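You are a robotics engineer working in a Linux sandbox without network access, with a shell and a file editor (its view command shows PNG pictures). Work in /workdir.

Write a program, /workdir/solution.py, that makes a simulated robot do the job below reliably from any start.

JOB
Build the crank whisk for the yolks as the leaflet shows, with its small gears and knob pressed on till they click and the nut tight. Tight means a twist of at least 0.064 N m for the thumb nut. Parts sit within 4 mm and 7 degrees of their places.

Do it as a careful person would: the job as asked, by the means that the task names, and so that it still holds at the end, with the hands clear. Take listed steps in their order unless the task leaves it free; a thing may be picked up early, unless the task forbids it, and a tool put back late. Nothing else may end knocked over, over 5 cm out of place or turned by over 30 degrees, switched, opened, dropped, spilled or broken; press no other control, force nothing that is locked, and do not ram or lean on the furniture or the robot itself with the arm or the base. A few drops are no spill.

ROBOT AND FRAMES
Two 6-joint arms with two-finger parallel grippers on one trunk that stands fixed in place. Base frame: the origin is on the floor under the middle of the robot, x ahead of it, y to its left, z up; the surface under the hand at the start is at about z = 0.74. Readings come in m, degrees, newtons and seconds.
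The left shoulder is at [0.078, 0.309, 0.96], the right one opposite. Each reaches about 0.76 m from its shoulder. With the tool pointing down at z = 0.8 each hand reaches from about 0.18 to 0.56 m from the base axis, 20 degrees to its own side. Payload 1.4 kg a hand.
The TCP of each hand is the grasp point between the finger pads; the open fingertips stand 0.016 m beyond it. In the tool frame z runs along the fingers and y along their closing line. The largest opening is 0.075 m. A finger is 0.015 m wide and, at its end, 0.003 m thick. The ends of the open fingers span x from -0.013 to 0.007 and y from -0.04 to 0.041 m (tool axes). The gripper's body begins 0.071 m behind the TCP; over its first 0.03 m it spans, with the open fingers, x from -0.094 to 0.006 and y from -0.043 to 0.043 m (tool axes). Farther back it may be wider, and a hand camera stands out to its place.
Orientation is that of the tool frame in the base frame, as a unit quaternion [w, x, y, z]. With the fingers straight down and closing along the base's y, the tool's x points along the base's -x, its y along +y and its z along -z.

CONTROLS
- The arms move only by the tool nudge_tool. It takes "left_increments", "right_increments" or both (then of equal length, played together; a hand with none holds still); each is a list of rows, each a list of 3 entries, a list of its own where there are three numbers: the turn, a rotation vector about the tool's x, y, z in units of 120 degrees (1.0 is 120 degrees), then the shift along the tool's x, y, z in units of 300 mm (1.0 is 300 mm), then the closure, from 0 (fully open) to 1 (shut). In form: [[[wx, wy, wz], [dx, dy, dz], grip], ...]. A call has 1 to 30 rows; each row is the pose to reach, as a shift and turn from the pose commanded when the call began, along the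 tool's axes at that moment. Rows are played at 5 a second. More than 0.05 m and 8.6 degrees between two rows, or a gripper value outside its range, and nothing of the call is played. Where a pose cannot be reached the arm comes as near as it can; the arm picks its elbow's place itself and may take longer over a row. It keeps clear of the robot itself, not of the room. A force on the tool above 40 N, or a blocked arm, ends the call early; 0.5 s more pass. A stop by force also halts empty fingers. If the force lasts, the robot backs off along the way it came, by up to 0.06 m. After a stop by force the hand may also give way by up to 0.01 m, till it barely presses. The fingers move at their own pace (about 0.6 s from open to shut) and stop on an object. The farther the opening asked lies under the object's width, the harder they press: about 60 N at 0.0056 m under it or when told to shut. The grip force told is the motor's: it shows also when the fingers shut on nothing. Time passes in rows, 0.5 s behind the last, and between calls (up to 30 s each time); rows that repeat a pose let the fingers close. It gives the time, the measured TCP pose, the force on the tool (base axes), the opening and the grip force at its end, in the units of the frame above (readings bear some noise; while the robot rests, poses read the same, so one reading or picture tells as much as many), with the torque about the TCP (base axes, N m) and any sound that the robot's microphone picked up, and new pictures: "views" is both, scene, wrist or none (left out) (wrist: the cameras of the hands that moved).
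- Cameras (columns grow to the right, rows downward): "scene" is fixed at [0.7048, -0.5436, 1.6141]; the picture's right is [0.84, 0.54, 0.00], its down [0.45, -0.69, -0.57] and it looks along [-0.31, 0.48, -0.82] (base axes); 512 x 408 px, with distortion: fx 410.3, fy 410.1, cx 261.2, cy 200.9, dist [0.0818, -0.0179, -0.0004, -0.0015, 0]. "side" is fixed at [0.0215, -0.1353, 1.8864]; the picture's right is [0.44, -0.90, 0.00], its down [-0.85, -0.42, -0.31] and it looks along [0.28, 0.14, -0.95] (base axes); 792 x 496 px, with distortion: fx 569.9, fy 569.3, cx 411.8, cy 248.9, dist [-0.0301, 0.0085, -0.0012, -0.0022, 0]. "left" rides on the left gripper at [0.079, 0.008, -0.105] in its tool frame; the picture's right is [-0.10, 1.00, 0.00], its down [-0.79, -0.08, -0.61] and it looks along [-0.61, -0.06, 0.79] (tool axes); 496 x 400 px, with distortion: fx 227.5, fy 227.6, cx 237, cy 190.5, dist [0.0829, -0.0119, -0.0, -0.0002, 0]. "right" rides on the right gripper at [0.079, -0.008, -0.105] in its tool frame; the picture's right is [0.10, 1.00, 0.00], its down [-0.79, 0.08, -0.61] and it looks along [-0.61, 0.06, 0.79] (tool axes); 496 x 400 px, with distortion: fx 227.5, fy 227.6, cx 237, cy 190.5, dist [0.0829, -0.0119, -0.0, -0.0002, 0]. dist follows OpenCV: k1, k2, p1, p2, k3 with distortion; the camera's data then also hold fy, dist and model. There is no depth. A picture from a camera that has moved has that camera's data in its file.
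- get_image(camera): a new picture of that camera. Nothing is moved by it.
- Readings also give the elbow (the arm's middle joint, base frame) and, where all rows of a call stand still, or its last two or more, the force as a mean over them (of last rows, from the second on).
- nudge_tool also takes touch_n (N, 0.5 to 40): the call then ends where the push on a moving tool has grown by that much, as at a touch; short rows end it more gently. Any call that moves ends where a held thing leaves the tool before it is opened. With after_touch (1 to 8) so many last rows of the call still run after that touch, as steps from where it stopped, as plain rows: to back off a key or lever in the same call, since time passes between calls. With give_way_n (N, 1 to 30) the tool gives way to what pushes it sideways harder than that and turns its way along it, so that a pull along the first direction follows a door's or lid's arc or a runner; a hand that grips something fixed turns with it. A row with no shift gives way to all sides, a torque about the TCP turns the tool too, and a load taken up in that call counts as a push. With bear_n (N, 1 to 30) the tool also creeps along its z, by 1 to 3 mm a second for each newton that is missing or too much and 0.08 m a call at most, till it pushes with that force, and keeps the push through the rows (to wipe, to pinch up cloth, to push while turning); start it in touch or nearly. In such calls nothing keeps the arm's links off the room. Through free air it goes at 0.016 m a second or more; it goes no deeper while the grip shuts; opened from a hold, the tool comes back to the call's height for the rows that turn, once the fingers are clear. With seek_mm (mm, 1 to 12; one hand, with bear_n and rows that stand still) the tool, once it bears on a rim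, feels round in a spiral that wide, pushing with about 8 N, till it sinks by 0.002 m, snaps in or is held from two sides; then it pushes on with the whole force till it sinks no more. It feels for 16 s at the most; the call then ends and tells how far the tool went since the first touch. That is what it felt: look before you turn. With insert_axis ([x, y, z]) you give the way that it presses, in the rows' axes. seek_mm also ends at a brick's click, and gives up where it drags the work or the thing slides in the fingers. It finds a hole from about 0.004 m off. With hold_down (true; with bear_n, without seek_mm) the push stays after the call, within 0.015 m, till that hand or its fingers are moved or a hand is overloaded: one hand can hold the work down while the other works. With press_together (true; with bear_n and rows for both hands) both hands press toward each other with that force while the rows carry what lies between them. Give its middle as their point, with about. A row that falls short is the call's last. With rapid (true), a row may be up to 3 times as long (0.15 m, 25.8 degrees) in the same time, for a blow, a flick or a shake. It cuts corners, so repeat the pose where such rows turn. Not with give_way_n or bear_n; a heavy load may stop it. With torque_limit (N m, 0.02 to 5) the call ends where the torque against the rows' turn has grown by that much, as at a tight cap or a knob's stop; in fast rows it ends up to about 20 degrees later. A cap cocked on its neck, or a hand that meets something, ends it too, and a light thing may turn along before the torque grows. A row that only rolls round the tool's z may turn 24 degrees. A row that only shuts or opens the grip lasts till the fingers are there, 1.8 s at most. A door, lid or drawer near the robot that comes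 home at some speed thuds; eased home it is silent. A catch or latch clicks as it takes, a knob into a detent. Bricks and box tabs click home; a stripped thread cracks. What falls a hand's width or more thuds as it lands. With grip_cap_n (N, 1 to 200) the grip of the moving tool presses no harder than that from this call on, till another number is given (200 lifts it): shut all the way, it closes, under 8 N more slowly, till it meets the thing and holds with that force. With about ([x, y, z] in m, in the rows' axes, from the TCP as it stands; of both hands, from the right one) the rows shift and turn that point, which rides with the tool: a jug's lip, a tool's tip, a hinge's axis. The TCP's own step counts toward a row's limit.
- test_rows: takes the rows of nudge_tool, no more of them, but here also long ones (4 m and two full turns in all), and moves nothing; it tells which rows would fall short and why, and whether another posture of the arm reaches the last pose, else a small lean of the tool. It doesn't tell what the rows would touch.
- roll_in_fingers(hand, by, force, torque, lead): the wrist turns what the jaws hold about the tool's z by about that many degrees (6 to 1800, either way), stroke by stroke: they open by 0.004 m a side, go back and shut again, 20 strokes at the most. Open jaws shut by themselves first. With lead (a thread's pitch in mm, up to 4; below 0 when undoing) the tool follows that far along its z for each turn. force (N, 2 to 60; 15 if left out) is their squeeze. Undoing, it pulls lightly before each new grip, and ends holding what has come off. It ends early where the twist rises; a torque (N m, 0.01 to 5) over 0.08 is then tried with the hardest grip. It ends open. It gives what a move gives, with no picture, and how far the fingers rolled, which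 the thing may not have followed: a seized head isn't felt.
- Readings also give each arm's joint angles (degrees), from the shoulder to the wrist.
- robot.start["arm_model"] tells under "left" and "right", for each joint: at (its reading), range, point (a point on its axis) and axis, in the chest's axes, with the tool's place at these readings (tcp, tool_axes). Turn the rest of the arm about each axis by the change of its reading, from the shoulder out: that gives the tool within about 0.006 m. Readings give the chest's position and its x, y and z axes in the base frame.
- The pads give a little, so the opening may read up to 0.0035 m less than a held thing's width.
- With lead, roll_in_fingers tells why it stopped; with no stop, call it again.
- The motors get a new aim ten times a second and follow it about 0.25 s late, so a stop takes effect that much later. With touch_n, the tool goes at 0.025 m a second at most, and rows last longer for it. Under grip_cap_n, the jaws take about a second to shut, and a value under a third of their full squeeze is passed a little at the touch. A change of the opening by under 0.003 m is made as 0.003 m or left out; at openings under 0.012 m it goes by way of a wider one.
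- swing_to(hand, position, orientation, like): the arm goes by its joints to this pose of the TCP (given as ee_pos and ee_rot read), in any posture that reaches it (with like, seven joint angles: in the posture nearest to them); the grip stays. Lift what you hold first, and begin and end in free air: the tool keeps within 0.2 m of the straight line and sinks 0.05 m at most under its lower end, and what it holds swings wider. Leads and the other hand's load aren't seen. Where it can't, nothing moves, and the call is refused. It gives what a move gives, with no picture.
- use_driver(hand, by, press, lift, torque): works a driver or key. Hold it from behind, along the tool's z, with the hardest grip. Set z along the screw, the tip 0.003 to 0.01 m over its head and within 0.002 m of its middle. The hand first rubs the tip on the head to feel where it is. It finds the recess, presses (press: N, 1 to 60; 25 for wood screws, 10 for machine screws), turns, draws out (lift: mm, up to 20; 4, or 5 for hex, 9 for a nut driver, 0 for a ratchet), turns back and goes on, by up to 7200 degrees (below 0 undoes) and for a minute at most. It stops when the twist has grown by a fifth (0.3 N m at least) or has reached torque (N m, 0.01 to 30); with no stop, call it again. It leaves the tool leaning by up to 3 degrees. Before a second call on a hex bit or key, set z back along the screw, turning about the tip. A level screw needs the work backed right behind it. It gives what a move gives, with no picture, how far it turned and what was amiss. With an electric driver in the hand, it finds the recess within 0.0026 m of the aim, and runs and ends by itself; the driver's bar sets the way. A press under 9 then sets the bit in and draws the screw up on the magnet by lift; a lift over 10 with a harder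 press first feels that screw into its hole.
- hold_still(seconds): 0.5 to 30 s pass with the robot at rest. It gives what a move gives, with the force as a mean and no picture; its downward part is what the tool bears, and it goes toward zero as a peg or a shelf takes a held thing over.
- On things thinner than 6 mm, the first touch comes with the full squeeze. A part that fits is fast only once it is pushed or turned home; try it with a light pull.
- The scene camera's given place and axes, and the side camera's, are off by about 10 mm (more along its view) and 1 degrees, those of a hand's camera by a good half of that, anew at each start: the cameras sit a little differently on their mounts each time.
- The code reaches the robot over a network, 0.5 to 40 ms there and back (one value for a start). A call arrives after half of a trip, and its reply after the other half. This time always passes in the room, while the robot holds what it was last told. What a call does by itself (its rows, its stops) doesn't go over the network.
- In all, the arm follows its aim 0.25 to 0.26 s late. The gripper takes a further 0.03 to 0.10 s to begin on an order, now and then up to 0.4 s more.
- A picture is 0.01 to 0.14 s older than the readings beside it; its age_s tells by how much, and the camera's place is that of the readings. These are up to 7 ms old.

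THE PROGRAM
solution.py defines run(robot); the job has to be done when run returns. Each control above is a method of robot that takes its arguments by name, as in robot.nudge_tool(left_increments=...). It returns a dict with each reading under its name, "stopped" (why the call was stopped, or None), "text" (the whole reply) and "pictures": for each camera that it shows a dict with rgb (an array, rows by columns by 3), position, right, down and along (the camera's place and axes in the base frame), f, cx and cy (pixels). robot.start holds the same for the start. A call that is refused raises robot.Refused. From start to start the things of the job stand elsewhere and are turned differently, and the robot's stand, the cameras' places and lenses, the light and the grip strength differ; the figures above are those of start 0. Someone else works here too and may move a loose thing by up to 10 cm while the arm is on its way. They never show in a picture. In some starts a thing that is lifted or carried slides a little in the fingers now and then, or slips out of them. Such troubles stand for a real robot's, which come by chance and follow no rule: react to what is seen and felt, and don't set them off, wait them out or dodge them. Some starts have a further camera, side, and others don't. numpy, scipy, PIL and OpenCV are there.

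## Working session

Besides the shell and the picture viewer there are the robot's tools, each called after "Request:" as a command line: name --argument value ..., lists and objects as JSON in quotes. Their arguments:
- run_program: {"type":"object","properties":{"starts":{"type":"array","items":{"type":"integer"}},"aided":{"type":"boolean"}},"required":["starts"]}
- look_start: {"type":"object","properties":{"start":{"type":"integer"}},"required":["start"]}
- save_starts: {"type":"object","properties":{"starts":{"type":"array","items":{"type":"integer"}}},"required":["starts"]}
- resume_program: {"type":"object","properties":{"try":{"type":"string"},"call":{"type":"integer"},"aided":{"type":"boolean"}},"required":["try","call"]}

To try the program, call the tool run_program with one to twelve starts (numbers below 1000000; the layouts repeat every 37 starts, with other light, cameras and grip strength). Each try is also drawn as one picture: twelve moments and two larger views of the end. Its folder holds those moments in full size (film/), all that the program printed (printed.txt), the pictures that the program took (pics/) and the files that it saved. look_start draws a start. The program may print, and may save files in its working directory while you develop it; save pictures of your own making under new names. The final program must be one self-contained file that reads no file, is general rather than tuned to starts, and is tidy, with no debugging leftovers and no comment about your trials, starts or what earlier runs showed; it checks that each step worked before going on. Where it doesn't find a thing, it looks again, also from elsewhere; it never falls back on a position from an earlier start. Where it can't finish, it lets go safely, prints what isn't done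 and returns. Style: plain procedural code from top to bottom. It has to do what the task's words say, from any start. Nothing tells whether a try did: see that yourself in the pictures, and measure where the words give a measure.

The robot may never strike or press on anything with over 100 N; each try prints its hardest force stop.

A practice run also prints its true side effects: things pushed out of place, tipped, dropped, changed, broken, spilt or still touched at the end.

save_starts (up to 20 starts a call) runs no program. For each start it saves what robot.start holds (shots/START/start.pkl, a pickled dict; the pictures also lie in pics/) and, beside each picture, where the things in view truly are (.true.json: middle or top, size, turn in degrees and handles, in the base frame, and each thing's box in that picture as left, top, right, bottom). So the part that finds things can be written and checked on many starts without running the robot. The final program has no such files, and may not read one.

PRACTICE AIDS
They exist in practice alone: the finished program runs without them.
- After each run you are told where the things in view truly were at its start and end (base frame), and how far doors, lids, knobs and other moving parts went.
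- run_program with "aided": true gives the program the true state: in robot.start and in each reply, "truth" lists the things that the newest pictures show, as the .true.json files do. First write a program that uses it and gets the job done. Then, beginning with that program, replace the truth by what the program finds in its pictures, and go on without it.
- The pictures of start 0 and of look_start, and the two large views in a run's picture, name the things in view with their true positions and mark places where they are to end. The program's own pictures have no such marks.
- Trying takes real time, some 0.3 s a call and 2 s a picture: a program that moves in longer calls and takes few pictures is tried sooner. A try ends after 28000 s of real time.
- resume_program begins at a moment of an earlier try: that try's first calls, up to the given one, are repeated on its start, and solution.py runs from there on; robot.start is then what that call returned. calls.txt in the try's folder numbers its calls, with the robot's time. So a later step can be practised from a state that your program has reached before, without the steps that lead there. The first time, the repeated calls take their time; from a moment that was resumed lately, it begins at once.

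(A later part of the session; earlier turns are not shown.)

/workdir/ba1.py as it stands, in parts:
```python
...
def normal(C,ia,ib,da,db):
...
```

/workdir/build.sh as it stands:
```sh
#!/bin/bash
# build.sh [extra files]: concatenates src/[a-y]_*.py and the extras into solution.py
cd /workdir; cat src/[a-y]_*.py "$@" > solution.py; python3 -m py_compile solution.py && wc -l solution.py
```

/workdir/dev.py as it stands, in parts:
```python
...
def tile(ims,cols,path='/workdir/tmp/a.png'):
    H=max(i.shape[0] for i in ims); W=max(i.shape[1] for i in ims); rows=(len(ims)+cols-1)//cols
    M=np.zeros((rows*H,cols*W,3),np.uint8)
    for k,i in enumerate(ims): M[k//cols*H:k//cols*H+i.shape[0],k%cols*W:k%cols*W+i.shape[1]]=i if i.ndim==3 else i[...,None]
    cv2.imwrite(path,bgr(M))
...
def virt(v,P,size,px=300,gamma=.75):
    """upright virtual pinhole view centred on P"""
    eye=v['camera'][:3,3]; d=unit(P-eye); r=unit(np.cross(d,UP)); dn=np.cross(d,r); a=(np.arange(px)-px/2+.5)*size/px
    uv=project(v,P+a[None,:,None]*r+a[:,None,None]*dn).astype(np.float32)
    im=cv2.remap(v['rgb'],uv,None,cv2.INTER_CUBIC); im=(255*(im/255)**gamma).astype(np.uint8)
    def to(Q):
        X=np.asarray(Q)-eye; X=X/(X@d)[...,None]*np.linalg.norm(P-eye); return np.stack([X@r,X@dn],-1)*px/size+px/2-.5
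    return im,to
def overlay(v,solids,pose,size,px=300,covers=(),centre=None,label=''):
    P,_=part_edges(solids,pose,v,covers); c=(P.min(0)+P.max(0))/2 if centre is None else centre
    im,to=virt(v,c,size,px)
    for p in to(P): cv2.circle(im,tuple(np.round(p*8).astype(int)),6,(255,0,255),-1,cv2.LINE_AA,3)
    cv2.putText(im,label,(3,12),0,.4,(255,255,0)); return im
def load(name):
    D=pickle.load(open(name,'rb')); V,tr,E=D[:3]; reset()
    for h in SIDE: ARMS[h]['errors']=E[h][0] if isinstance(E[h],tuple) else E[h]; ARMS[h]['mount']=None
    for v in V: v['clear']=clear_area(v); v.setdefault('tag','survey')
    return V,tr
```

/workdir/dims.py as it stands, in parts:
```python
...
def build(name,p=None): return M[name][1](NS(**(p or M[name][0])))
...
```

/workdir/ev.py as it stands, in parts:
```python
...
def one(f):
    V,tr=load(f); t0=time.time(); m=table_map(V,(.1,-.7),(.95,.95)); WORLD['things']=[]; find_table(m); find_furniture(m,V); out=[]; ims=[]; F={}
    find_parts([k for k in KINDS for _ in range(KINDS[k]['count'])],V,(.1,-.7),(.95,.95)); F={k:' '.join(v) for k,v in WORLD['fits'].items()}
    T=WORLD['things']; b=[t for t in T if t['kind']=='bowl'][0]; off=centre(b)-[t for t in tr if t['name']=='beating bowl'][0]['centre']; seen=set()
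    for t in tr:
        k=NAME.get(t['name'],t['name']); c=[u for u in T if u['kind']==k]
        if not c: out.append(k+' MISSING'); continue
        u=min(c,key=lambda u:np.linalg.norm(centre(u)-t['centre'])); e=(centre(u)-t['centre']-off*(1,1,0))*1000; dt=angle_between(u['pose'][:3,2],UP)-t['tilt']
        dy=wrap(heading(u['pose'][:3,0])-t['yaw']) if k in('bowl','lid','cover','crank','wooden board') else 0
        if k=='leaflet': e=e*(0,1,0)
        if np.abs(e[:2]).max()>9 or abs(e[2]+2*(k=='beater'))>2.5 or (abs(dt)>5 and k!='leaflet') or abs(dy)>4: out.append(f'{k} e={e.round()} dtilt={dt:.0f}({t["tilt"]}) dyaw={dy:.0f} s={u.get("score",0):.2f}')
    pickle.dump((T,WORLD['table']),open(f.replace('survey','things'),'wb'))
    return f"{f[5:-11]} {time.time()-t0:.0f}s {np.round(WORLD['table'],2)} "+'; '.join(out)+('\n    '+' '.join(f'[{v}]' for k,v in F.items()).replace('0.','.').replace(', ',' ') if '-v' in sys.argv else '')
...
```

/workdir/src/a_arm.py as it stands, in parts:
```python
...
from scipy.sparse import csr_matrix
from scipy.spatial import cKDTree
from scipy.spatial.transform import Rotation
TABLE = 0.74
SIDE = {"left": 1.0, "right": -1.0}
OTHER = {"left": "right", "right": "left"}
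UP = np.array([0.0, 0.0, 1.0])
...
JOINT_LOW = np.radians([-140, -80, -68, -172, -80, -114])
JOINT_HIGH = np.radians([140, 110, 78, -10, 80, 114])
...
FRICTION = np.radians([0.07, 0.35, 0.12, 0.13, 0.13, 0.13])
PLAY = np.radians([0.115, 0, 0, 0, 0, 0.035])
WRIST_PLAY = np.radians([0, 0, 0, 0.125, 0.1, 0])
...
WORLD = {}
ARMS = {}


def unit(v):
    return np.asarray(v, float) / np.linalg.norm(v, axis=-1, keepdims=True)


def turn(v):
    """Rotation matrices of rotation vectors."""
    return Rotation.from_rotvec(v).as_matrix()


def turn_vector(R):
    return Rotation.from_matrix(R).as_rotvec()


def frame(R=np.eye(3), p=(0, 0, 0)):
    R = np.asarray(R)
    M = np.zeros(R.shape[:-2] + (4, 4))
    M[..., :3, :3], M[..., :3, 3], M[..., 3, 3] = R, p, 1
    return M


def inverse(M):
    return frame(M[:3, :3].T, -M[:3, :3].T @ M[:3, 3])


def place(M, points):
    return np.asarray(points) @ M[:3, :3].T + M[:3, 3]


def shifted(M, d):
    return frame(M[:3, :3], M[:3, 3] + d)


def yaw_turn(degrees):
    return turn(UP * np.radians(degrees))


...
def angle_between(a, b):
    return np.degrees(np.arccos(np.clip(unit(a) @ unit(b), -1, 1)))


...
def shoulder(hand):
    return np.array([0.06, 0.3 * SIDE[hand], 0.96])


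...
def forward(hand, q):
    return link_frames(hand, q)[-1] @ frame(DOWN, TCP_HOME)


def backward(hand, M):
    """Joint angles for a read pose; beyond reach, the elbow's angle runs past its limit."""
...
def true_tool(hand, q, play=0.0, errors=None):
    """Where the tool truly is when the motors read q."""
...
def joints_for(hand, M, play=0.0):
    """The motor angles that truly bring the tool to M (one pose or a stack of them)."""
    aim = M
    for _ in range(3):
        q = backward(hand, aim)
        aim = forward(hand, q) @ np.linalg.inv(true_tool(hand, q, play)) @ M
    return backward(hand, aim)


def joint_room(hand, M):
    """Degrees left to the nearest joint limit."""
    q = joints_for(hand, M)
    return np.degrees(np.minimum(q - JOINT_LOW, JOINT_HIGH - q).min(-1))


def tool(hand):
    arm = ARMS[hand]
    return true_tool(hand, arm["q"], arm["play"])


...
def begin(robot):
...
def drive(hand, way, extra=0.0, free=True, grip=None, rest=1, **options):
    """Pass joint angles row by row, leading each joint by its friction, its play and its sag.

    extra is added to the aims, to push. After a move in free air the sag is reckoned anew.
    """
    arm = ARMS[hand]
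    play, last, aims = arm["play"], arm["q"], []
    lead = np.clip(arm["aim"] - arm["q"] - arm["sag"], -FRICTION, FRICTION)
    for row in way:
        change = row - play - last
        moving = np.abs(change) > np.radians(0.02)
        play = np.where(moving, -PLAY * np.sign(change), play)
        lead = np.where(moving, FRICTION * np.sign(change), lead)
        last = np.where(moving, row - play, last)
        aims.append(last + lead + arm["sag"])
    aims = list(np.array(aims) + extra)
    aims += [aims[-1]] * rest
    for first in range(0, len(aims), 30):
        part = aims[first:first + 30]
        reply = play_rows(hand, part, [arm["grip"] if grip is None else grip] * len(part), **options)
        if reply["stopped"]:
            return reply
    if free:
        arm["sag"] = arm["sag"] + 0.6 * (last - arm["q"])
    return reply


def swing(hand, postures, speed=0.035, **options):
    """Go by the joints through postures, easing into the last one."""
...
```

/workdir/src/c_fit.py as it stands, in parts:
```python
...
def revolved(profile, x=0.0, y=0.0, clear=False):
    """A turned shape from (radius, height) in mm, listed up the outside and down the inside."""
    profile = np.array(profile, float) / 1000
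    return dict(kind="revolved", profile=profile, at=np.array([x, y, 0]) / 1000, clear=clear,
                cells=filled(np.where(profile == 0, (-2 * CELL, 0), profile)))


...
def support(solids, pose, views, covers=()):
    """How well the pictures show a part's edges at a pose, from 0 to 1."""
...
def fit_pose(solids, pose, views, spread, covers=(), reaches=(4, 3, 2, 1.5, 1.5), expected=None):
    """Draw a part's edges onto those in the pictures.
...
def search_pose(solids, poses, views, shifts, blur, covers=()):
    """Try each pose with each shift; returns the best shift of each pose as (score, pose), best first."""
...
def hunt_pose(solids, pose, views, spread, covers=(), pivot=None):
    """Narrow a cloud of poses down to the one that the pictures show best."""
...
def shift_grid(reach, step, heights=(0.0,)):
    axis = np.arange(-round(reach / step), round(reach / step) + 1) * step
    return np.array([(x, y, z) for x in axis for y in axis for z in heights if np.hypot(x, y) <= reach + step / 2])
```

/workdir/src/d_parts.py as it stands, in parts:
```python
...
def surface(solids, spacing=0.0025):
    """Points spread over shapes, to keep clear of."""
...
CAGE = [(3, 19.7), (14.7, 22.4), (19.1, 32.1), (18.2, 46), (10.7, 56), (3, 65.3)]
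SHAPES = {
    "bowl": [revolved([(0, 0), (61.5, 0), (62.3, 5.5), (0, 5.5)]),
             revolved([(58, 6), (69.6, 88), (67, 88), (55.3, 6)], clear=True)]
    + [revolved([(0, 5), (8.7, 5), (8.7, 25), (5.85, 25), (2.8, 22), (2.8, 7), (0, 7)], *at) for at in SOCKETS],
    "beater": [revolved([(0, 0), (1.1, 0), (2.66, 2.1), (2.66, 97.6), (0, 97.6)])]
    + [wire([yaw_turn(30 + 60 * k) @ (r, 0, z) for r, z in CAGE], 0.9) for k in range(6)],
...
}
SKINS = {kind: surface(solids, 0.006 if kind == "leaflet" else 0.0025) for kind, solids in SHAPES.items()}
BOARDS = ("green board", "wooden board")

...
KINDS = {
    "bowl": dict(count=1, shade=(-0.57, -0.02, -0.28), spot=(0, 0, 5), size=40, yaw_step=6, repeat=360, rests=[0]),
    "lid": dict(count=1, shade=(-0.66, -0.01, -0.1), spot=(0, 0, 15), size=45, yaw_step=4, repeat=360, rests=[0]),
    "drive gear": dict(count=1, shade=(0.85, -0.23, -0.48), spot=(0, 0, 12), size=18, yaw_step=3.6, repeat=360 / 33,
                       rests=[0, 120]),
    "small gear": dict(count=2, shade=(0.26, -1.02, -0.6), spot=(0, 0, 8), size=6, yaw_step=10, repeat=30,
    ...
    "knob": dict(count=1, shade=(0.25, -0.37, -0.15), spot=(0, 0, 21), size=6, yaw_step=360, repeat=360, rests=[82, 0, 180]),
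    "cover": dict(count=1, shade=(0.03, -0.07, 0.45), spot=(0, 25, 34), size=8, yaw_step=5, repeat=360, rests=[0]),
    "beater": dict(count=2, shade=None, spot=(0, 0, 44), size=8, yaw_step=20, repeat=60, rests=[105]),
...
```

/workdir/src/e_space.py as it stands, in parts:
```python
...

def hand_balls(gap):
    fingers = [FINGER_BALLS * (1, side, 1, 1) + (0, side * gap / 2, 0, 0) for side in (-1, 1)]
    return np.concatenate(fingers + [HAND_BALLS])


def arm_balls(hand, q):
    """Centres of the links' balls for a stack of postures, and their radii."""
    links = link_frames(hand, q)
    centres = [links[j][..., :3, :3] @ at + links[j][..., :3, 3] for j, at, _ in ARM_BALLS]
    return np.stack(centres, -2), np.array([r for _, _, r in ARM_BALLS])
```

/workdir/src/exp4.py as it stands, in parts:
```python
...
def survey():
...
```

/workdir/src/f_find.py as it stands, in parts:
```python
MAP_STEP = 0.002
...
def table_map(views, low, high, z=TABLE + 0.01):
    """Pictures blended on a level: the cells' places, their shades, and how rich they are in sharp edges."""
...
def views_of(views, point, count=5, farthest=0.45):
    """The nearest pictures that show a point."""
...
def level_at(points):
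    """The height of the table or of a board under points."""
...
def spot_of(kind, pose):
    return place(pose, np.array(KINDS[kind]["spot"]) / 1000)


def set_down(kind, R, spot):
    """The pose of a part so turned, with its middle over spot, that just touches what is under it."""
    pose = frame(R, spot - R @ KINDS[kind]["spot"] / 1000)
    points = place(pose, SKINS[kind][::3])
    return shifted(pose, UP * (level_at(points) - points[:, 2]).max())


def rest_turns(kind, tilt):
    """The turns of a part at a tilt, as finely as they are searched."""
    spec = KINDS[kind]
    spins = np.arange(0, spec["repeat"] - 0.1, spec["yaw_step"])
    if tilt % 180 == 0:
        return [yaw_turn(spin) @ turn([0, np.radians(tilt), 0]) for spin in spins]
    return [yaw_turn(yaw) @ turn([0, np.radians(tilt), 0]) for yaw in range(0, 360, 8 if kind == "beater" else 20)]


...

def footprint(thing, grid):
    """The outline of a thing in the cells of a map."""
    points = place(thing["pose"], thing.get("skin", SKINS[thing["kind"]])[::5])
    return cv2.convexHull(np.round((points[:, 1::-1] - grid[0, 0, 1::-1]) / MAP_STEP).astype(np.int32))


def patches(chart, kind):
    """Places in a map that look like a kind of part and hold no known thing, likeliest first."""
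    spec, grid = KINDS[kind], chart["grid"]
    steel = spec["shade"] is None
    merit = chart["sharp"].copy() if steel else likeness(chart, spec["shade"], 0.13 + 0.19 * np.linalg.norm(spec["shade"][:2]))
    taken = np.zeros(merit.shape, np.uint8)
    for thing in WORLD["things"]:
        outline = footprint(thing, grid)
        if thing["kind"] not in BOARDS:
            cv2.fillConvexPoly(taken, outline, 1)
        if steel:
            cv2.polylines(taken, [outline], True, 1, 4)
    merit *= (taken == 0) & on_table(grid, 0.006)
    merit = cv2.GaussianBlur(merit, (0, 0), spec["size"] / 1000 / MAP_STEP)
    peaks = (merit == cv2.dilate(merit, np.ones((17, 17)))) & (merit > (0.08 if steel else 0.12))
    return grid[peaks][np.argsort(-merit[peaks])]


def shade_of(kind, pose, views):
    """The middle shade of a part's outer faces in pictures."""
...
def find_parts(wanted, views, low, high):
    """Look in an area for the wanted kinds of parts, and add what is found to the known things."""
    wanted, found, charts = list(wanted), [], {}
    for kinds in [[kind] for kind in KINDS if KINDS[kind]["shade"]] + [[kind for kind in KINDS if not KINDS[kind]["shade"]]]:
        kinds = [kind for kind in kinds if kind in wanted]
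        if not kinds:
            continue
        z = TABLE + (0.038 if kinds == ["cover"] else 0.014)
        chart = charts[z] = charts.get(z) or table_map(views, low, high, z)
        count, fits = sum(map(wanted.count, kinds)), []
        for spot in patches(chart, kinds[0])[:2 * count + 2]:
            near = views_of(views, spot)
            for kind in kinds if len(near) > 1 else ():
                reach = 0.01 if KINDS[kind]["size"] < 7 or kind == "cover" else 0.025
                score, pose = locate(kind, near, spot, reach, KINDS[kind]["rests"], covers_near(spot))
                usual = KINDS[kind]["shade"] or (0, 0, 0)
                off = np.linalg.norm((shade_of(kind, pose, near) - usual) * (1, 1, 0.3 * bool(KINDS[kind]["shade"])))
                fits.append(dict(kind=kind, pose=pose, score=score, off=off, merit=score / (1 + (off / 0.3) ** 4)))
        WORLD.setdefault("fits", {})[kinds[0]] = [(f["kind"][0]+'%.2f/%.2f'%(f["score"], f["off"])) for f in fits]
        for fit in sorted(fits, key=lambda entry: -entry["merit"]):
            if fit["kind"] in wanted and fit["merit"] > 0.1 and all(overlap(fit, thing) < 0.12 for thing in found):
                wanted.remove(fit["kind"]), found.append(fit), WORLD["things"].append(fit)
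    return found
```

```bash
cd /workdir && cat > t.py <<'EOF'
from dev import *
ims=[]
for f in ('007_start0','007_start2','007_start35','008_start1','008_start25','008_start7'):
    V,tr=load(f'runs/{f}/survey.pkl'); T,_=pickle.load(open(f'runs/{f}/things.pkl','rb'))
    c=np.array([t for t in tr if t['name']=='gear cover'][0]['centre'])
    m=table_map(V,c[:2]-.08,c[:2]+.08,.778); sh=m['shades']; k=sh[...,2].argmax(); top=sh.reshape(-1,3)[np.argsort(-sh[...,2].ravel())[:80]]
    print(f,np.median(top,0), [ (np.round(t['centre'][2],3),t['foot_top_z']) for t in tr if 'wire' in t['name']], [np.round(place(t['pose'],[[0,0,0],[0,0,.0976]])[:,2],4) for t in T if t['kind']=='beater'])
    ims.append(cv2.resize(np.clip(128+sh[...,2]*200,0,255).astype(np.uint8),(260,260)))
    for t in T:
        if t['kind']=='beater':
            for v in views_of(V,spot_of('beater',t['pose']),2): ims.append(overlay(v,SHAPES['beater'][:1],t['pose'],.12,260))
tile(ims,5)
EOF
python3 t.py
```

```text
007_start0 [ 0.04 -0.1   0.38] [(np.float64(0.755), [0.717, 0.792]), (np.float64(0.755), [0.726, 0.784])] [array([0.76, 0.74]), array([0.76, 0.74])]
007_start2 [ 0.03 -0.1   0.19] [(np.float64(0.76), [0.725, 0.795]), (np.float64(0.755), [0.726, 0.784])] [array([0.78, 0.74]), array([0.76, 0.73])]
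007_start35 [ 0.03 -0.1   0.34] [(np.float64(0.755), [0.726, 0.784]), (np.float64(0.765), [0.736, 0.794])] [array([0.77, 0.75]), array([0.77, 0.74])]
008_start1 [ 0.06 -0.08  0.29] [(np.float64(0.763), [0.726, 0.8]), (np.float64(0.755), [0.726, 0.784])] [array([0.76, 0.74]), array([0.78, 0.74])]
008_start25 [-0.09  0.01  0.51] [(np.float64(0.755), [0.726, 0.784]), (np.float64(0.755), [0.726, 0.784])] [array([0.76, 0.74]), array([0.79, 0.75])]
008_start7 [-0.06 -0.02  0.44] [(np.float64(0.756), [0.736, 0.776]), (np.float64(0.755), [0.726, 0.784])] [array([0.76, 0.75]), array([0.77, 0.74])]
```

View /workdir/tmp/a.png

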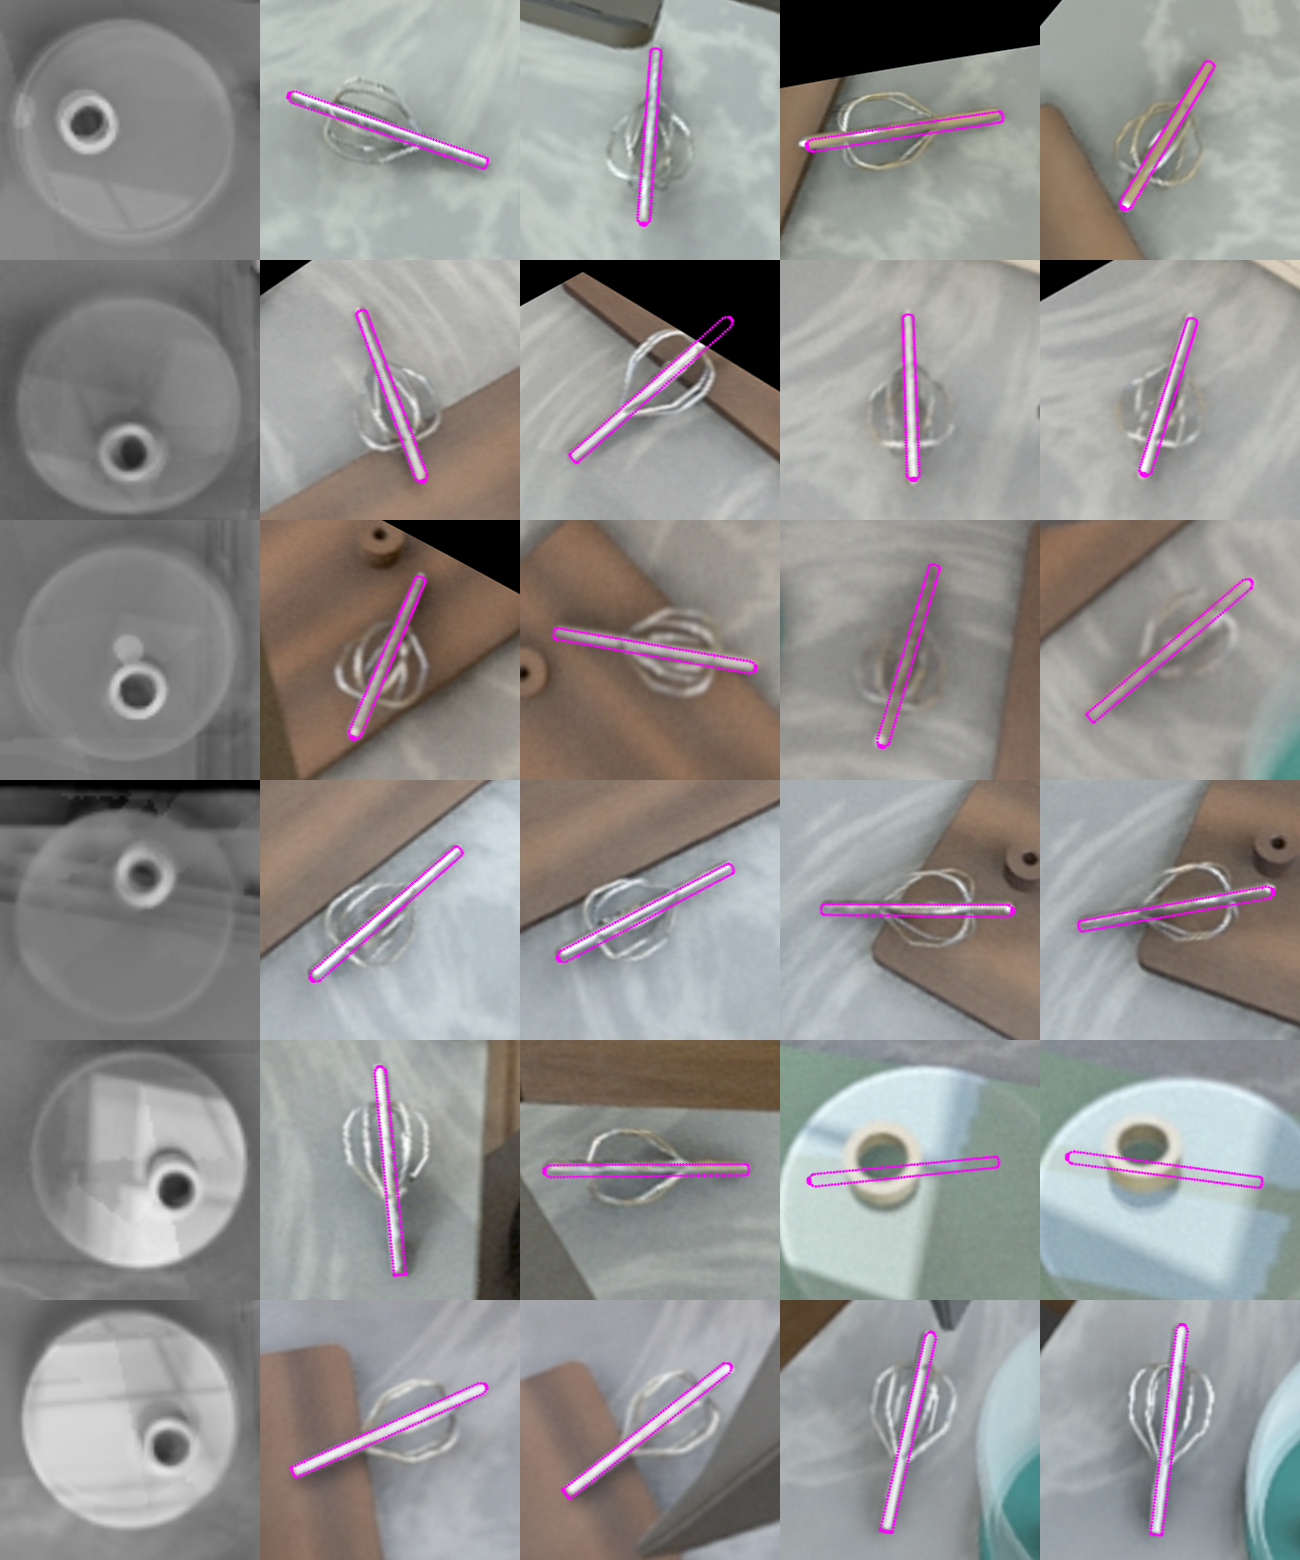

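```bash
cd /workdir && python3 - <<'EOF'
s=open('src/d_parts.py').read()
s=s.replace('''SKINS = {kind: surface(solids, 0.006 if kind == "leaflet" else 0.0025) for kind, solids in SHAPES.items()}
''','''HULLS = dict(SHAPES, **{
    "beater": [SHAPES["beater"][0], revolved([(r + 0.5, z) for r, z in CAGE])],
    "small gear": [revolved([(0, 0), (11.5, 0), (11.5, 10), (7.5, 10), (7.5, 16), (0, 16)])],
    "drive gear": [revolved([(0, 0), (33.5, 0), (33.5, 9), (0, 9)]), SHAPES["drive gear"][1]],
})
SKINS = {kind: surface(solids, 0.006 if kind == "leaflet" else 0.0025) for kind, solids in HULLS.items()}
''')
s=s.replace("shade=(0.03, -0.07, 0.45)","shade=(0.04, -0.12, 0.15)")
open('src/d_parts.py','w').write(s)
s=open('src/f_find.py').read()
i=s.index('def rest_turns('); j=s.index('def footprint(')
s=s[:i]+'''def spins(kind):
    return [yaw_turn(spin) for spin in np.arange(0, KINDS[kind]["repeat"] - 0.1, KINDS[kind]["yaw_step"])]


def covers_near(point, but=None):
    """The shapes that may hide something at a point."""
    return [(SHAPES[t["kind"]], t["pose"]) for t in WORLD["things"] if t is not but and t["kind"] != "leaflet"
            and np.linalg.norm(t["pose"][:2, 3] - point[:2]) < (0.25 if t["kind"] in BOARDS else 0.13)]


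def polish(kind, pose, views, covers):
    """Fit a loose part closely, given that it lies on something. Returns its support and pose."""
    solids = SHAPES[kind]
    pose = fit_pose(solids, pose, views, [3, 3, 3, 6, 6, 6], covers)
    even = np.ptp(level_at(place(pose, SKINS[kind]))) == 0
    tilt = angle_between(pose[:3, 2], UP)
    lean = min((rest - tilt for rest in KINDS[kind]["rests"]), key=abs)
    lying = abs(lean) < (14 if even else 3)
    R = turn(unit(np.cross(UP, pose[:3, 2]) + 1e-9) * np.radians(lean * lying)) @ pose[:3, :3]
    spot = spot_of(kind, pose)
    rise = spot_of(kind, set_down(kind, R, spot))[2] - spot[2]
    sight = unit(views[0]["camera"][:3, 3] - spot)
    if even or abs(rise) > 0.002:
        pose = set_down(kind, R, spot + sight * rise / max(sight[2], 0.5))
    sway = (0.1 if abs(R[2, 2]) > 0.99 else 2) if lying else 4
    pose = fit_pose(solids, pose, views, [3, 3, 0.1 if even else 0.7, sway, sway, 6], covers, (3, 2, 1.5))
    return support(solids, pose, views, covers), pose


def locate(kind, views, spot, reach, rests, covers):
    """The best pose of a part whose middle is within reach of spot. Returns its support and pose."""
    solids, best = SHAPES[kind], (-1.0, None)
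    uneven = np.ptp(level_at(spot + shift_grid(np.ptp(SKINS[kind], axis=0).max() / 2 + reach, 0.005))) > 0
    lean = (4 if kind in ("bowl", "lid", "cover") else 11) if uneven else 2
    for tilt in rests:
        tipped = turn([0, np.radians(tilt), 0])
        turns = [yaw_turn(yaw) @ tipped for yaw in range(0, 360, 8 if kind == "beater" else 20)]
        poses = [set_down(kind, R, spot) for R in (turns if tilt % 180 else tipped @ spins(kind))]
        ranked = search_pose(solids, poses, views[:4], shift_grid(reach, 0.0025, (0, -0.004, -0.008) if uneven else (0,)), 1.5)
        for _, pose in ranked[:3]:
            for _ in range(1 + uneven):
                pose = hunt_pose(solids, pose, views, [2, 2, 2 if uneven else 0.5, lean, lean, 4], covers, spot_of(kind, pose))
                if KINDS[kind]["repeat"] < 360:
                    pose = search_pose(solids, pose @ frame(spins(kind)), views, shift_grid(0.001, 0.001), 0.0)[0][1]
            best = max(best, polish(kind, pose, views, covers), key=lambda entry: entry[0])
    return best


'''+s[j:]
s=s.replace('''    taken = np.zeros(merit.shape, np.uint8)
''','''    if kind == "cover":
        radii = np.hypot(*np.mgrid[-9:10, -9:10]) * MAP_STEP
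        ring, hole = (cv2.filter2D(chart["shades"][..., 2], -1, mask / mask.sum())
                      for mask in ((radii > 0.012) & (radii < 0.017), radii < 0.009))
        merit = np.clip(np.minimum(ring + 0.1, ring - hole), 0, 1) * 2
    taken = np.zeros(merit.shape, np.uint8)
''')
s=s.replace('merit=score / (1 + (off / 0.3) ** 4)','merit=score / (1 + (off / (0.25 + 0.5 * np.linalg.norm(usual[:2]))) ** 4)')
open('src/f_find.py','w').write(s)
s=open('src/d_parts.py').read()
s=s.replace("spot=(0, 25, 34), size=8","spot=(0, 25, 34), size=2")
open('src/d_parts.py','w').write(s)
s=open('ev.py').read()
s=s.replace("abs(e[2]+2*(k=='beater'))>2.5","abs(e[2])>2.5")
open('ev.py','w').write(s)
EOF
export OMP_NUM_THREADS=1 OPENBLAS_NUM_THREADS=1; timeout 570 python3 ev.py '00[78]_*'
```

```text
007_start0 61s [ 0.15 -0.53  0.68] 
007_start2 61s [ 0.21 -0.38  0.83] small gear e=[  3. 336.  -2.] dtilt=-117(117) dyaw=0 s=0.32
007_start35 60s [ 0.2  -0.54  0.68] 
008_start1 60s [ 0.25 -0.44  0.78] 
008_start12 65s [ 0.35 -0.48  0.74] 
008_start15 65s [ 0.3  -0.39  0.83] beater e=[-203. -506.    1.] dtilt=11(94) dyaw=0 s=0.49
008_start19 71s [ 0.3  -0.48  0.74] cover e=[-3. -2.  4.] dtilt=1(8) dyaw=0 s=0.59; small gear e=[-12.  -1.   1.] dtilt=-1(117) dyaw=0 s=0.23
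008_start22 69s [ 0.29 -0.53  0.69] 
008_start25 60s [ 0.24 -0.48  0.74] small gear e=[-7. -1.  0.] dtilt=76(37) dyaw=0 s=0.21
008_start3 54s [ 0.35 -0.7   0.74] beater e=[250.  34.   3.] dtilt=-1(105) dyaw=0 s=0.22; knob MISSING
008_start30 58s [ 0.3  -0.43  0.78] 
008_start33 47s [ 0.25 -0.53  0.69] 
008_start4 39s [ 0.2  -0.53  0.69] cover e=[-1. -2.  6.] dtilt=2(8) dyaw=4 s=0.45; small gear e=[171.  12.  -0.] dtilt=0(0) dyaw=0 s=0.26; knob e=[143. 517.   1.] dtilt=8(82) dyaw=0 s=0.16
008_start7 50s [ 0.3  -0.58  0.64] 
008_start9 48s [ 0.21 -0.48  0.74] 
```

```bash
cd /workdir && cat > t.py <<'EOF'
from dev import *
ims=[]
for f,n,c in (('007_start2','small gear',None),('008_start15','beater',[0.547, 0.686, 0.756]),('008_start3','beater',[0.41, 0.073, 0.755]),('008_start3','knob',[0.708, -0.412, 0.752]),('008_start4','small gear',[0.242, -0.269, 0.758]),('008_start4','knob',[0.252, -0.053, 0.762]),('008_start25','small gear',[0.563, -0.037, 0.752])):
    V,tr=load(f'runs/{f}/survey.pkl'); T,WORLD['table']=pickle.load(open(f'runs/{f}/things.pkl','rb'))
    if c is None: c=[t for t in tr if t['name']==n and t['tilt']>90][0]['centre']
    c=np.array(c); WORLD['things']=[t for t in T if t['kind']!=n and (n=='beater' or KINDS.get(t['kind'],{'shade':1})['shade']) and t['kind']!='crank']
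    m=table_map(V,(.1,-.7),(.95,.95),.754); P=patches(m,n); d=np.linalg.norm(P[:,:2]-c[:2],axis=1); U=views_of(V,c); print(f,n,len(U),(d*1000).round()[:10],[round(np.linalg.norm(v['camera'][:3,3]-c),2) for v in U])
    sp=P[d.argmin()] if len(d) and d.min()<.04 else c; s,pose=locate(n,U,sp,.025 if n=='beater' else .01,KINDS[n]['rests'],covers_near(c)); print('   ',s,angle_between(pose[:3,2],UP),shade_of(n,pose,U))
    for k in range(2): v=U[min(k,len(U)-1)]; ims+= [virt(v,c,.13 if n=='beater' else .06,190)[0],overlay(v,SHAPES[n],pose,.13 if n=='beater' else .06,190,centre=c)]
tile(ims,8)
EOF
python3 t.py
```

```text
007_start2 small gear 5 [333.  11.] [np.float64(0.33), np.float64(0.35), np.float64(0.33), np.float64(0.38), np.float64(0.35)]
    0.11085661073132 0.006308683164152495 [ 0.15 -0.45 -0.44]
008_start15 beater 1 [926.  23. 716. 552. 682. 215. 131. 526. 272. 751.] [np.float64(0.32)]
    0.5304847901275676 115.58631779234426 [-0.01 -0.01  0.12]
008_start3 beater 5 [271. 562. 407. 409. 691. 436. 251. 420. 310. 583.] [np.float64(0.31), np.float64(0.32), np.float64(0.36), np.float64(0.37), np.float64(0.38)]
    0.3752176233333693 106.56105292525186 [ 0.04 -0.05 -0.19]
008_start3 knob 0 [837. 793. 818.   2. 868. 809. 866. 953. 984. 890.] []Traceback (most recent call last):
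  File "/workdir/t.py", line 8, in <module>
    sp=P[d.argmin()] if len(d) and d.min()<.04 else c; s,pose=locate(n,U,sp,.025 if n=='beater' else .01,KINDS[n]['rests'],covers_near(c)); print('   ',s,angle_between(pose[:3,2],UP),shade_of(n,pose,U))
                                                              ~~~~~~^^^^^^^^^^^^^^^^^^^^^^^^^^^^^^^^^^^^^^^^^^^^^^^^^^^^^^^^^^^^^^^^^^^^^^
  File "/workdir/src/f_find.py", line 167, in locate
    ranked = search_pose(solids, poses, views[:4], shift_grid(reach, 0.0025, (0, -0.004, -0.008) if uneven else (0,)), 1.5)
  File "/workdir/src/c_fit.py", line 214, in search_pose
    ranked.append((scores.max(), shifted(pose, shifts[scores.argmax()])))
                   ^^^^^^^^^^
AttributeError: 'float' object has no attribute 'max'
```

View /workdir/tmp/a.png

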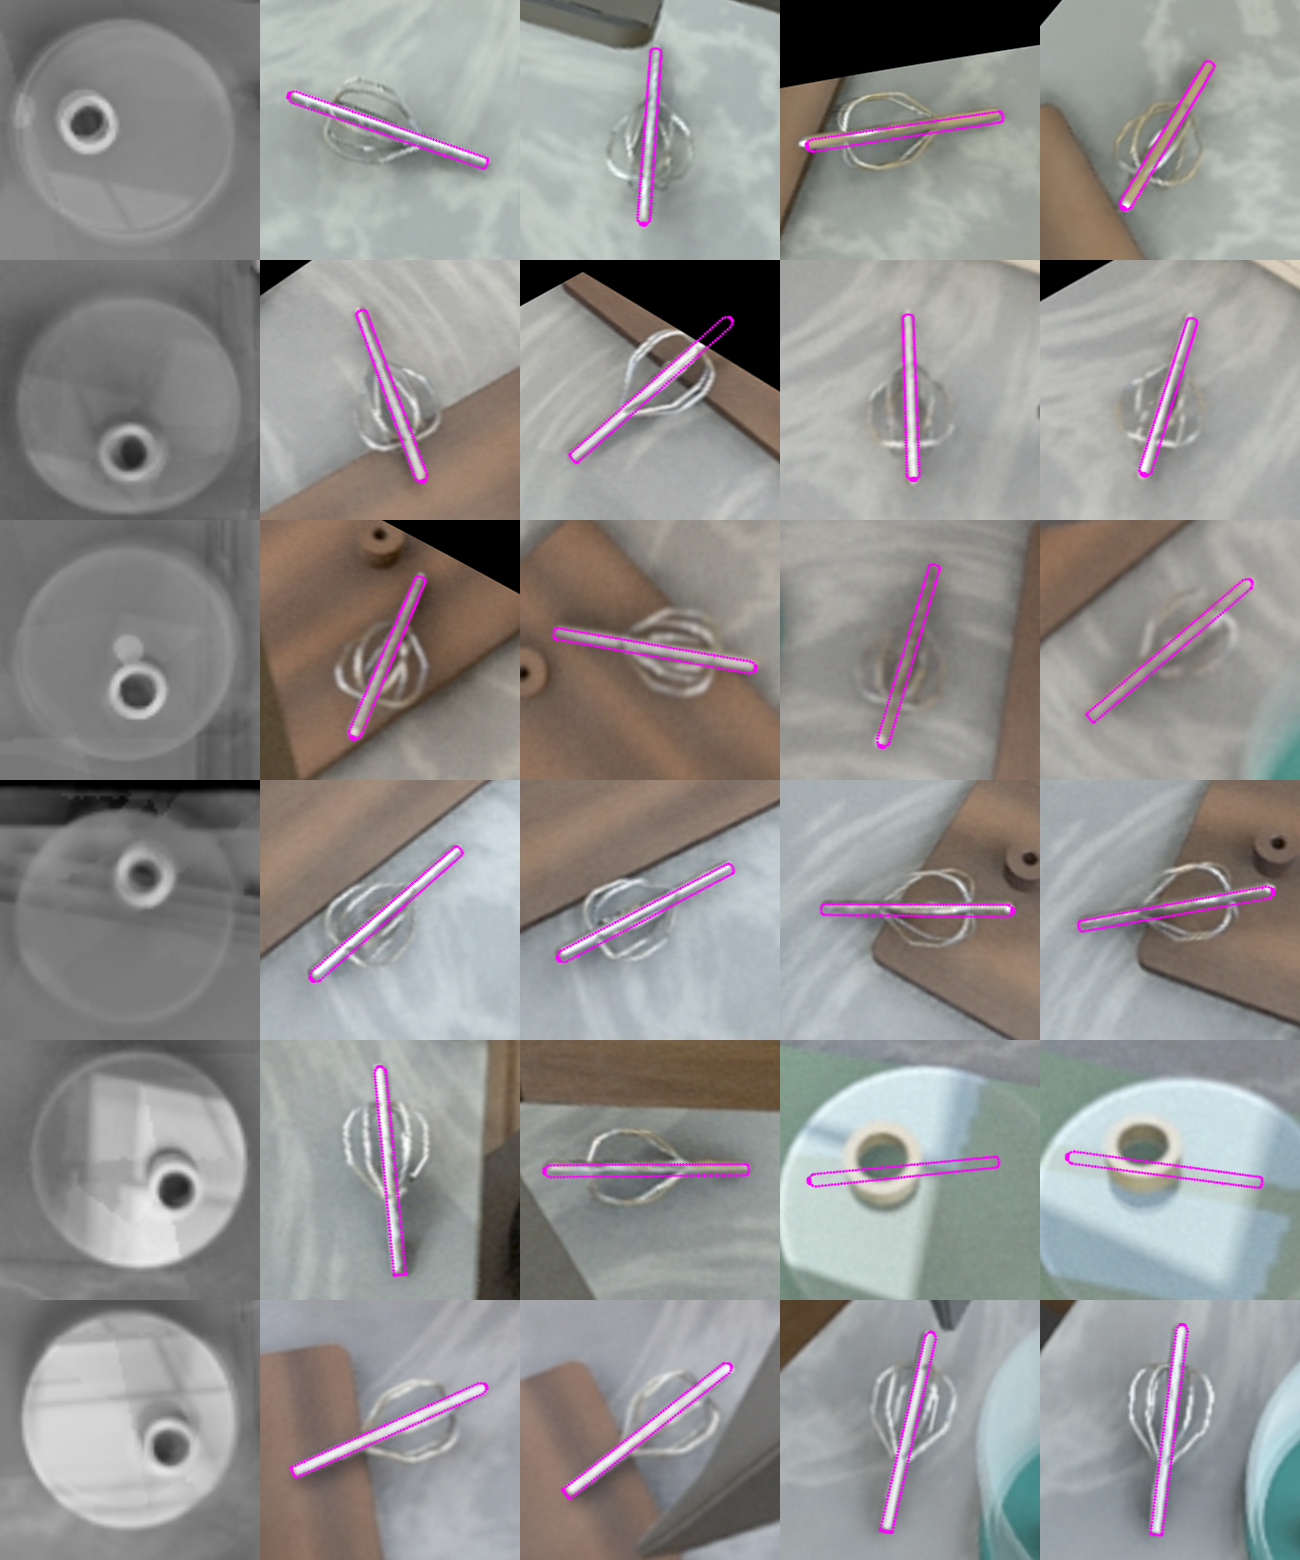

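```bash
cd /workdir
cat >> src/e_space.py <<'EOF'


def bulk_balls(hand, q):
    """A few large balls round a whole arm."""
    centres, radii = arm_balls(hand, q)
    M = forward(hand, q)
    ends = BULK_BALLS[:, :3] @ np.swapaxes(M[..., :3, :3], -1, -2) + M[..., None, :3, 3]
    return np.concatenate([centres, ends], -2), np.r_[radii, BULK_BALLS[:, 3]]


def obstacles(*but):
    """A search tree of the surfaces of all known things but these and the held ones."""
    but = [id(thing) for thing in but + tuple(arm["held"] for arm in ARMS.values())]
    things = [thing for thing in WORLD["things"] if id(thing) not in but]
    key = b"".join(thing["pose"].tobytes() for thing in things)
    trees = WORLD.setdefault("trees", {})
    if key not in trees:
        if len(trees) > 5:
            trees.clear()
        points = [place(thing["pose"], SKINS[thing["kind"]]) for thing in things]
        trees[key] = cKDTree(np.concatenate(points + [np.zeros((1, 3))]), balanced_tree=False, compact_nodes=False)
    return trees[key]


def ball_room(centres, radii, tree, most):
    """The least gap, up to most, between each set of balls and the table, the wall and the things."""
    radii = 1.15 * radii
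    gaps = np.minimum(centres[..., 2] - TABLE, WORLD["table"][2] - 0.015 - centres[..., 1]) - radii
    least = np.minimum(gaps.min(-1), most)
    for low, high in ((0.015, 0.06), (0.005, 0.015), (-1, 0.005)):
        sets, group = np.flatnonzero(least > -0.001), (radii > low) & (radii <= high)
        if group.any() and len(sets):
            gaps = tree.query(centres[sets][:, group], distance_upper_bound=radii[group].max() + most)[0] - radii[group]
            least[sets] = np.minimum(least[sets], gaps.min(-1))
    return least


def hand_room(poses, balls, tree, most=0.012):
    return ball_room(balls[:, :3] @ np.swapaxes(poses[:, :3, :3], 1, 2) + poses[:, None, :3, 3], balls[:, 3], tree, most)


def arms_apart(hand, q, other=None):
    """The gap between an arm in each of some postures and the other arm."""
    a, ra = bulk_balls(hand, q)
    b, rb = bulk_balls(OTHER[hand], ARMS[OTHER[hand]]["q"] if other is None else other)
    return (np.linalg.norm(a[..., None, :] - b, axis=-1) - ra[:, None] - rb).min((-1, -2))


def posture_room(hand, q, most=0.03, other=True):
    """The free room round an arm and what it holds, in each of some postures."""
    arm, tree = ARMS[hand], obstacles()
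    balls = hand_balls(arm["gap"])
    if arm["held"] is not None:
        skin = SKINS[arm["held"]["kind"]]
        skin = place(arm["hold"], skin[::max(1, len(skin) // 250)])
        balls = np.r_[balls, np.c_[skin, np.zeros(len(skin))]]
    room = np.minimum(hand_room(true_tool(hand, q), balls, tree, most), ball_room(*arm_balls(hand, q), tree, most))
    return np.minimum(room, arms_apart(hand, q)) if other else room


def joint_margin(q):
    """Degrees left to the nearest joint limit."""
    return np.degrees(np.minimum(q - JOINT_LOW, JOINT_HIGH - q).min(-1))


def rough_joints(hand, poses):
    """A quick guess at joints_for, for many poses."""
    e = ARMS[hand]["errors"]
    R = turn(e[3:6])
    return backward(hand, inverse(frame(R, shoulder(hand) - R @ shoulder(hand) + e[:3])) @ poses) - e[6:12]


def route(hand, goal):
    """Postures that lead an arm to goal with room to spare, or None."""
    start = ARMS[hand]["q"]
    ends = np.array([start, goal])
    slack, tips = posture_room(hand, ends), forward(hand, ends)[:, :3, 3]
    random = np.random.default_rng(0)
    raised = [q + np.radians([0, -lift, back, lift - back, 0, 0]) for q in (start, goal, (start + goal) / 2)
              for lift, back in ((6, 0), (14, 0), (14, 10), (28, 10), (40, 25))]
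    scattered = start + (goal - start) * random.random((40, 1)) + np.radians([0, -20, 0, 10, 0, 0] + random.normal(size=(40, 6)) * 18)
    nodes = np.clip(np.r_[raised, scattered, [mirrored(hand, PARK)]], JOINT_LOW + 0.05, JOINT_HIGH - 0.05)
    nodes = np.r_[ends, nodes[posture_room(hand, nodes) > 0.015]]
    lengths = np.linalg.norm((nodes[:, None] - nodes[None]) * JOINT_REACH, axis=-1) + 0.03
    checked = set()
    for _ in range(400):
        total, before = dijkstra(lengths, indices=0, return_predecessors=True)
        if np.isinf(total[1]):
            return None
        path = [1]
        while path[-1]:
            path.append(before[path[-1]])
        for a, b in set(zip(path, path[1:])) - checked:
            q = np.linspace(nodes[a], nodes[b], 3 + int(lengths[a, b] / 0.015))
            away = np.linalg.norm(forward(hand, q)[:, None, :3, 3] - tips, axis=-1)
            if (posture_room(hand, q) < np.minimum(0.028, (np.minimum(slack * 0.6, slack) - 0.001 + 0.2 * away).min(1))).any():
                lengths[a, b] = lengths[b, a] = np.inf
                break
            checked.add((a, b))
        else:
            return nodes[path[-2::-1]]
    return None


def travel(hand, goal, **options):
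    """Bring an arm to a posture round all obstacles; the other arm makes way if it must."""
    other = OTHER[hand]
    way = route(hand, goal) if arms_apart(hand, goal) > 0.015 else None
    if way is None and np.abs(ARMS[other]["q"] - mirrored(other, PARK)).max() > 0.1:
        aside = route(other, mirrored(other, PARK))
        if aside is not None:
            swing(other, aside)
            way = route(hand, goal)
    if way is None:
        raise Trouble(f"no free way for the {hand} arm")
    reply = swing(hand, way, **options)
    if reply["stopped"] or np.abs(ARMS[hand]["q"] - goal).max() > 0.06:
        raise Trouble(f"the {hand} arm was held up: {reply['stopped']}")
    return reply
EOF
python3 - <<'EOF'
s=open('/workdir/src/e_space.py').read()
s=s.replace('''

def hand_balls(gap):''','''BULK_BALLS = np.array([(-6, 0, -5, 30), (-25, 0, -40, 52), (-44, 0, -75, 68), (-44, 0, -125, 42), (-44, 0, -166, 42),
                       (30, 0, -122, 28), (86, 0, -114, 36)]) / 1000
JOINT_REACH = np.array([0.4, 0.4, 0.35, 0.25, 0.2, 0.13])
PARK = np.radians([35, -25, 15, -14, 0, 35])


def mirrored(hand, q):
    side = SIDE[hand]
    return q * (side, 1, 1, 1, side, side)


def hand_balls(gap):''',1)
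open('/workdir/src/e_space.py','w').write(s)
s=open('/workdir/src/a_arm.py').read()
s=s.replace("from scipy.spatial import","from scipy.sparse.csgraph import dijkstra\nfrom scipy.spatial import")
s=s.replace('''ARMS = {}

''','''ARMS = {}


class Trouble(Exception):
    """A step did not go as planned."""

''',1)
s=s.replace('''def inverse(M):
    return frame(M[:3, :3].T, -M[:3, :3].T @ M[:3, 3])''','''def inverse(M):
    R = np.swapaxes(M[..., :3, :3], -1, -2)
    return frame(R, -(R @ M[..., :3, 3:])[..., 0])''')
s=s.replace('''    return frame(M[:3, :3], M[:3, 3] + d)''','''    return frame(M[..., :3, :3], M[..., :3, 3] + d)''')
s=s.replace("np.linalg.inv(true_tool(hand, q, play))","inverse(true_tool(hand, q, play))")
i=s.index('def joint_room('); j=s.index('def tool(hand)')
s=s[:i]+s[j:]
s=s.replace("PLAY = np.radians([0.115","STIFFNESS = np.array([80, 80, 80, 10, 10, 10])\nPLAY = np.radians([0.115",1).replace('0.6 * (last - arm["q"])','0.5 * (last - arm["q"])')
open('/workdir/src/a_arm.py','w').write(s)
EOF
cat > src/exp5.py <<'EOF'

import pickle
def run(robot):
    begin(robot); rng=np.random.default_rng(int(robot.start['left_ee_pos'][0]*1e5)); L=[]; h='left'
    swing('right',mirrored('right',PARK)); swing('left',PARK)
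    while len(L)<350:
        q=rng.uniform(np.radians([-80,-75,-66,-170,-78,-112]),np.radians([75,100,76,-12,78,112])); M=forward(h,q)
        if M[2,2]>.1 or M[2,3]<.745 or M[2,3]>1.2 or M[0,3]<.15 or (place(M,hand_balls(.03)[:,:3])[:,2]-hand_balls(.03)[:,3]).min()<.74: continue
        steps=inverse(forward(h,ARMS[h]['aim']))@forward(h,np.linspace(ARMS[h]['aim'],q,7)[1:])
        rows=[[(np.degrees(turn_vector(D[:3,:3]))/120).tolist(),(D[:3,3]/.3).tolist(),0.] for D in steps]
        try: r=robot.test_rows(left_increments=rows); L.append((q,r['text']))
        except robot.Refused as e: L.append((q,'refused '+str(e)))
    pickle.dump(L,open('log.pkl','wb'))
EOF
./build.sh src/exp5.py
```

```text
1291 solution.py
```

Request:
run_program --starts '[0,1]'

```text
start 0: the program ran to its end; ended at 9 s after 352 calls; force stops 0; side effects: none; picture: runs/009_start0/film.png
truly, at the start (base frame, m): beating bowl middle [0.359, 0.053, 0.784], turned -85.0 degrees; wire beater middle [0.257, 0.521, 0.755], turned -172.0 degrees; wire beater middle [0.485, 0.121, 0.755], turned 7.0 degrees; gear lid middle [0.435, 0.416, 0.789], turned -136.0 degrees; drive gear middle [0.558, -0.351, 0.771], turned 93.0 degrees; gear cover middle [0.332, -0.27, 0.767], turned 175.0 degrees; crank arm middle [0.227, -0.049, 0.75], turned 41.0 degrees; small gear middle [0.444, -0.137, 0.758], turned -70.0 degrees; small gear middle [0.322, -0.158, 0.758], turned 130.0 degrees; thumb nut middle [0.356, -0.38, 0.754], turned 8.0 degrees; crank knob middle [0.384, -0.028, 0.752], turned -107.0 degrees; beater board middle [0.348, 0.352, 0.753], turned -94.0 degrees; gear board middle [0.384, -0.239, 0.745], turned -94.0 degrees
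truly, at the end (base frame, m): beating bowl middle [0.359, 0.053, 0.784], turned -85.0 degrees; wire beater middle [0.257, 0.521, 0.755], turned -172.0 degrees; wire beater middle [0.485, 0.121, 0.755], turned 7.0 degrees; gear lid middle [0.435, 0.416, 0.789], turned -136.0 degrees; drive gear middle [0.558, -0.351, 0.771], turned 93.0 degrees; gear cover middle [0.332, -0.27, 0.767], turned 175.0 degrees; crank arm middle [0.227, -0.049, 0.75], turned 41.0 degrees; small gear middle [0.444, -0.137, 0.758], turned -70.0 degrees; small gear middle [0.322, -0.158, 0.758], turned 130.0 degrees; thumb nut middle [0.356, -0.38, 0.754], turned 8.0 degrees; crank knob middle [0.384, -0.028, 0.752], turned -107.0 degrees; beater board middle [0.348, 0.352, 0.753], turned -94.0 degrees; gear board middle [0.384, -0.239, 0.745], turned -94.0 degrees

start 1: the program ran to its end; ended at 7 s after 352 calls; force stops 0; side effects: none; picture: runs/009_start1/film.png
truly, at the start (base frame, m): beating bowl middle [0.448, 0.18, 0.784], turned -90.0 degrees; wire beater middle [0.385, 0.33, 0.763], turned -52.0 degrees; wire beater middle [0.498, 0.318, 0.755], turned 114.0 degrees; gear lid middle [0.464, 0.582, 0.789], turned -121.0 degrees; drive gear middle [0.583, -0.228, 0.776], turned -87.0 degrees; gear cover middle [0.328, -0.139, 0.767], turned 59.0 degrees; crank arm middle [0.596, 0.23, 0.75], turned 154.0 degrees; small gear middle [0.419, 0.002, 0.758], turned 6.0 degrees; small gear middle [0.347, 0.231, 0.748], turned 96.0 degrees; thumb nut middle [0.407, 0.073, 0.747], turned -14.0 degrees; crank knob middle [0.557, -0.032, 0.762], turned 161.0 degrees; beater board middle [0.482, 0.467, 0.753], turned -71.0 degrees; gear board middle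 [0.478, -0.132, 0.745], turned -100.0 degrees
truly, at the end (base frame, m): beating bowl middle [0.448, 0.18, 0.784], turned -90.0 degrees; wire beater middle [0.385, 0.33, 0.763], turned -52.0 degrees; wire beater middle [0.498, 0.318, 0.755], turned 114.0 degrees; gear lid middle [0.464, 0.582, 0.789], turned -121.0 degrees; drive gear middle [0.583, -0.228, 0.776], turned -87.0 degrees; gear cover middle [0.328, -0.139, 0.767], turned 59.0 degrees; crank arm middle [0.596, 0.23, 0.75], turned 154.0 degrees; small gear middle [0.419, 0.002, 0.758], turned 6.0 degrees; small gear middle [0.347, 0.231, 0.748], turned 96.0 degrees; thumb nut middle [0.407, 0.073, 0.747], turned -14.0 degrees; crank knob middle [0.557, -0.032, 0.762], turned 161.0 degrees; beater board middle [0.482, 0.467, 0.753], turned -71.0 degrees
```

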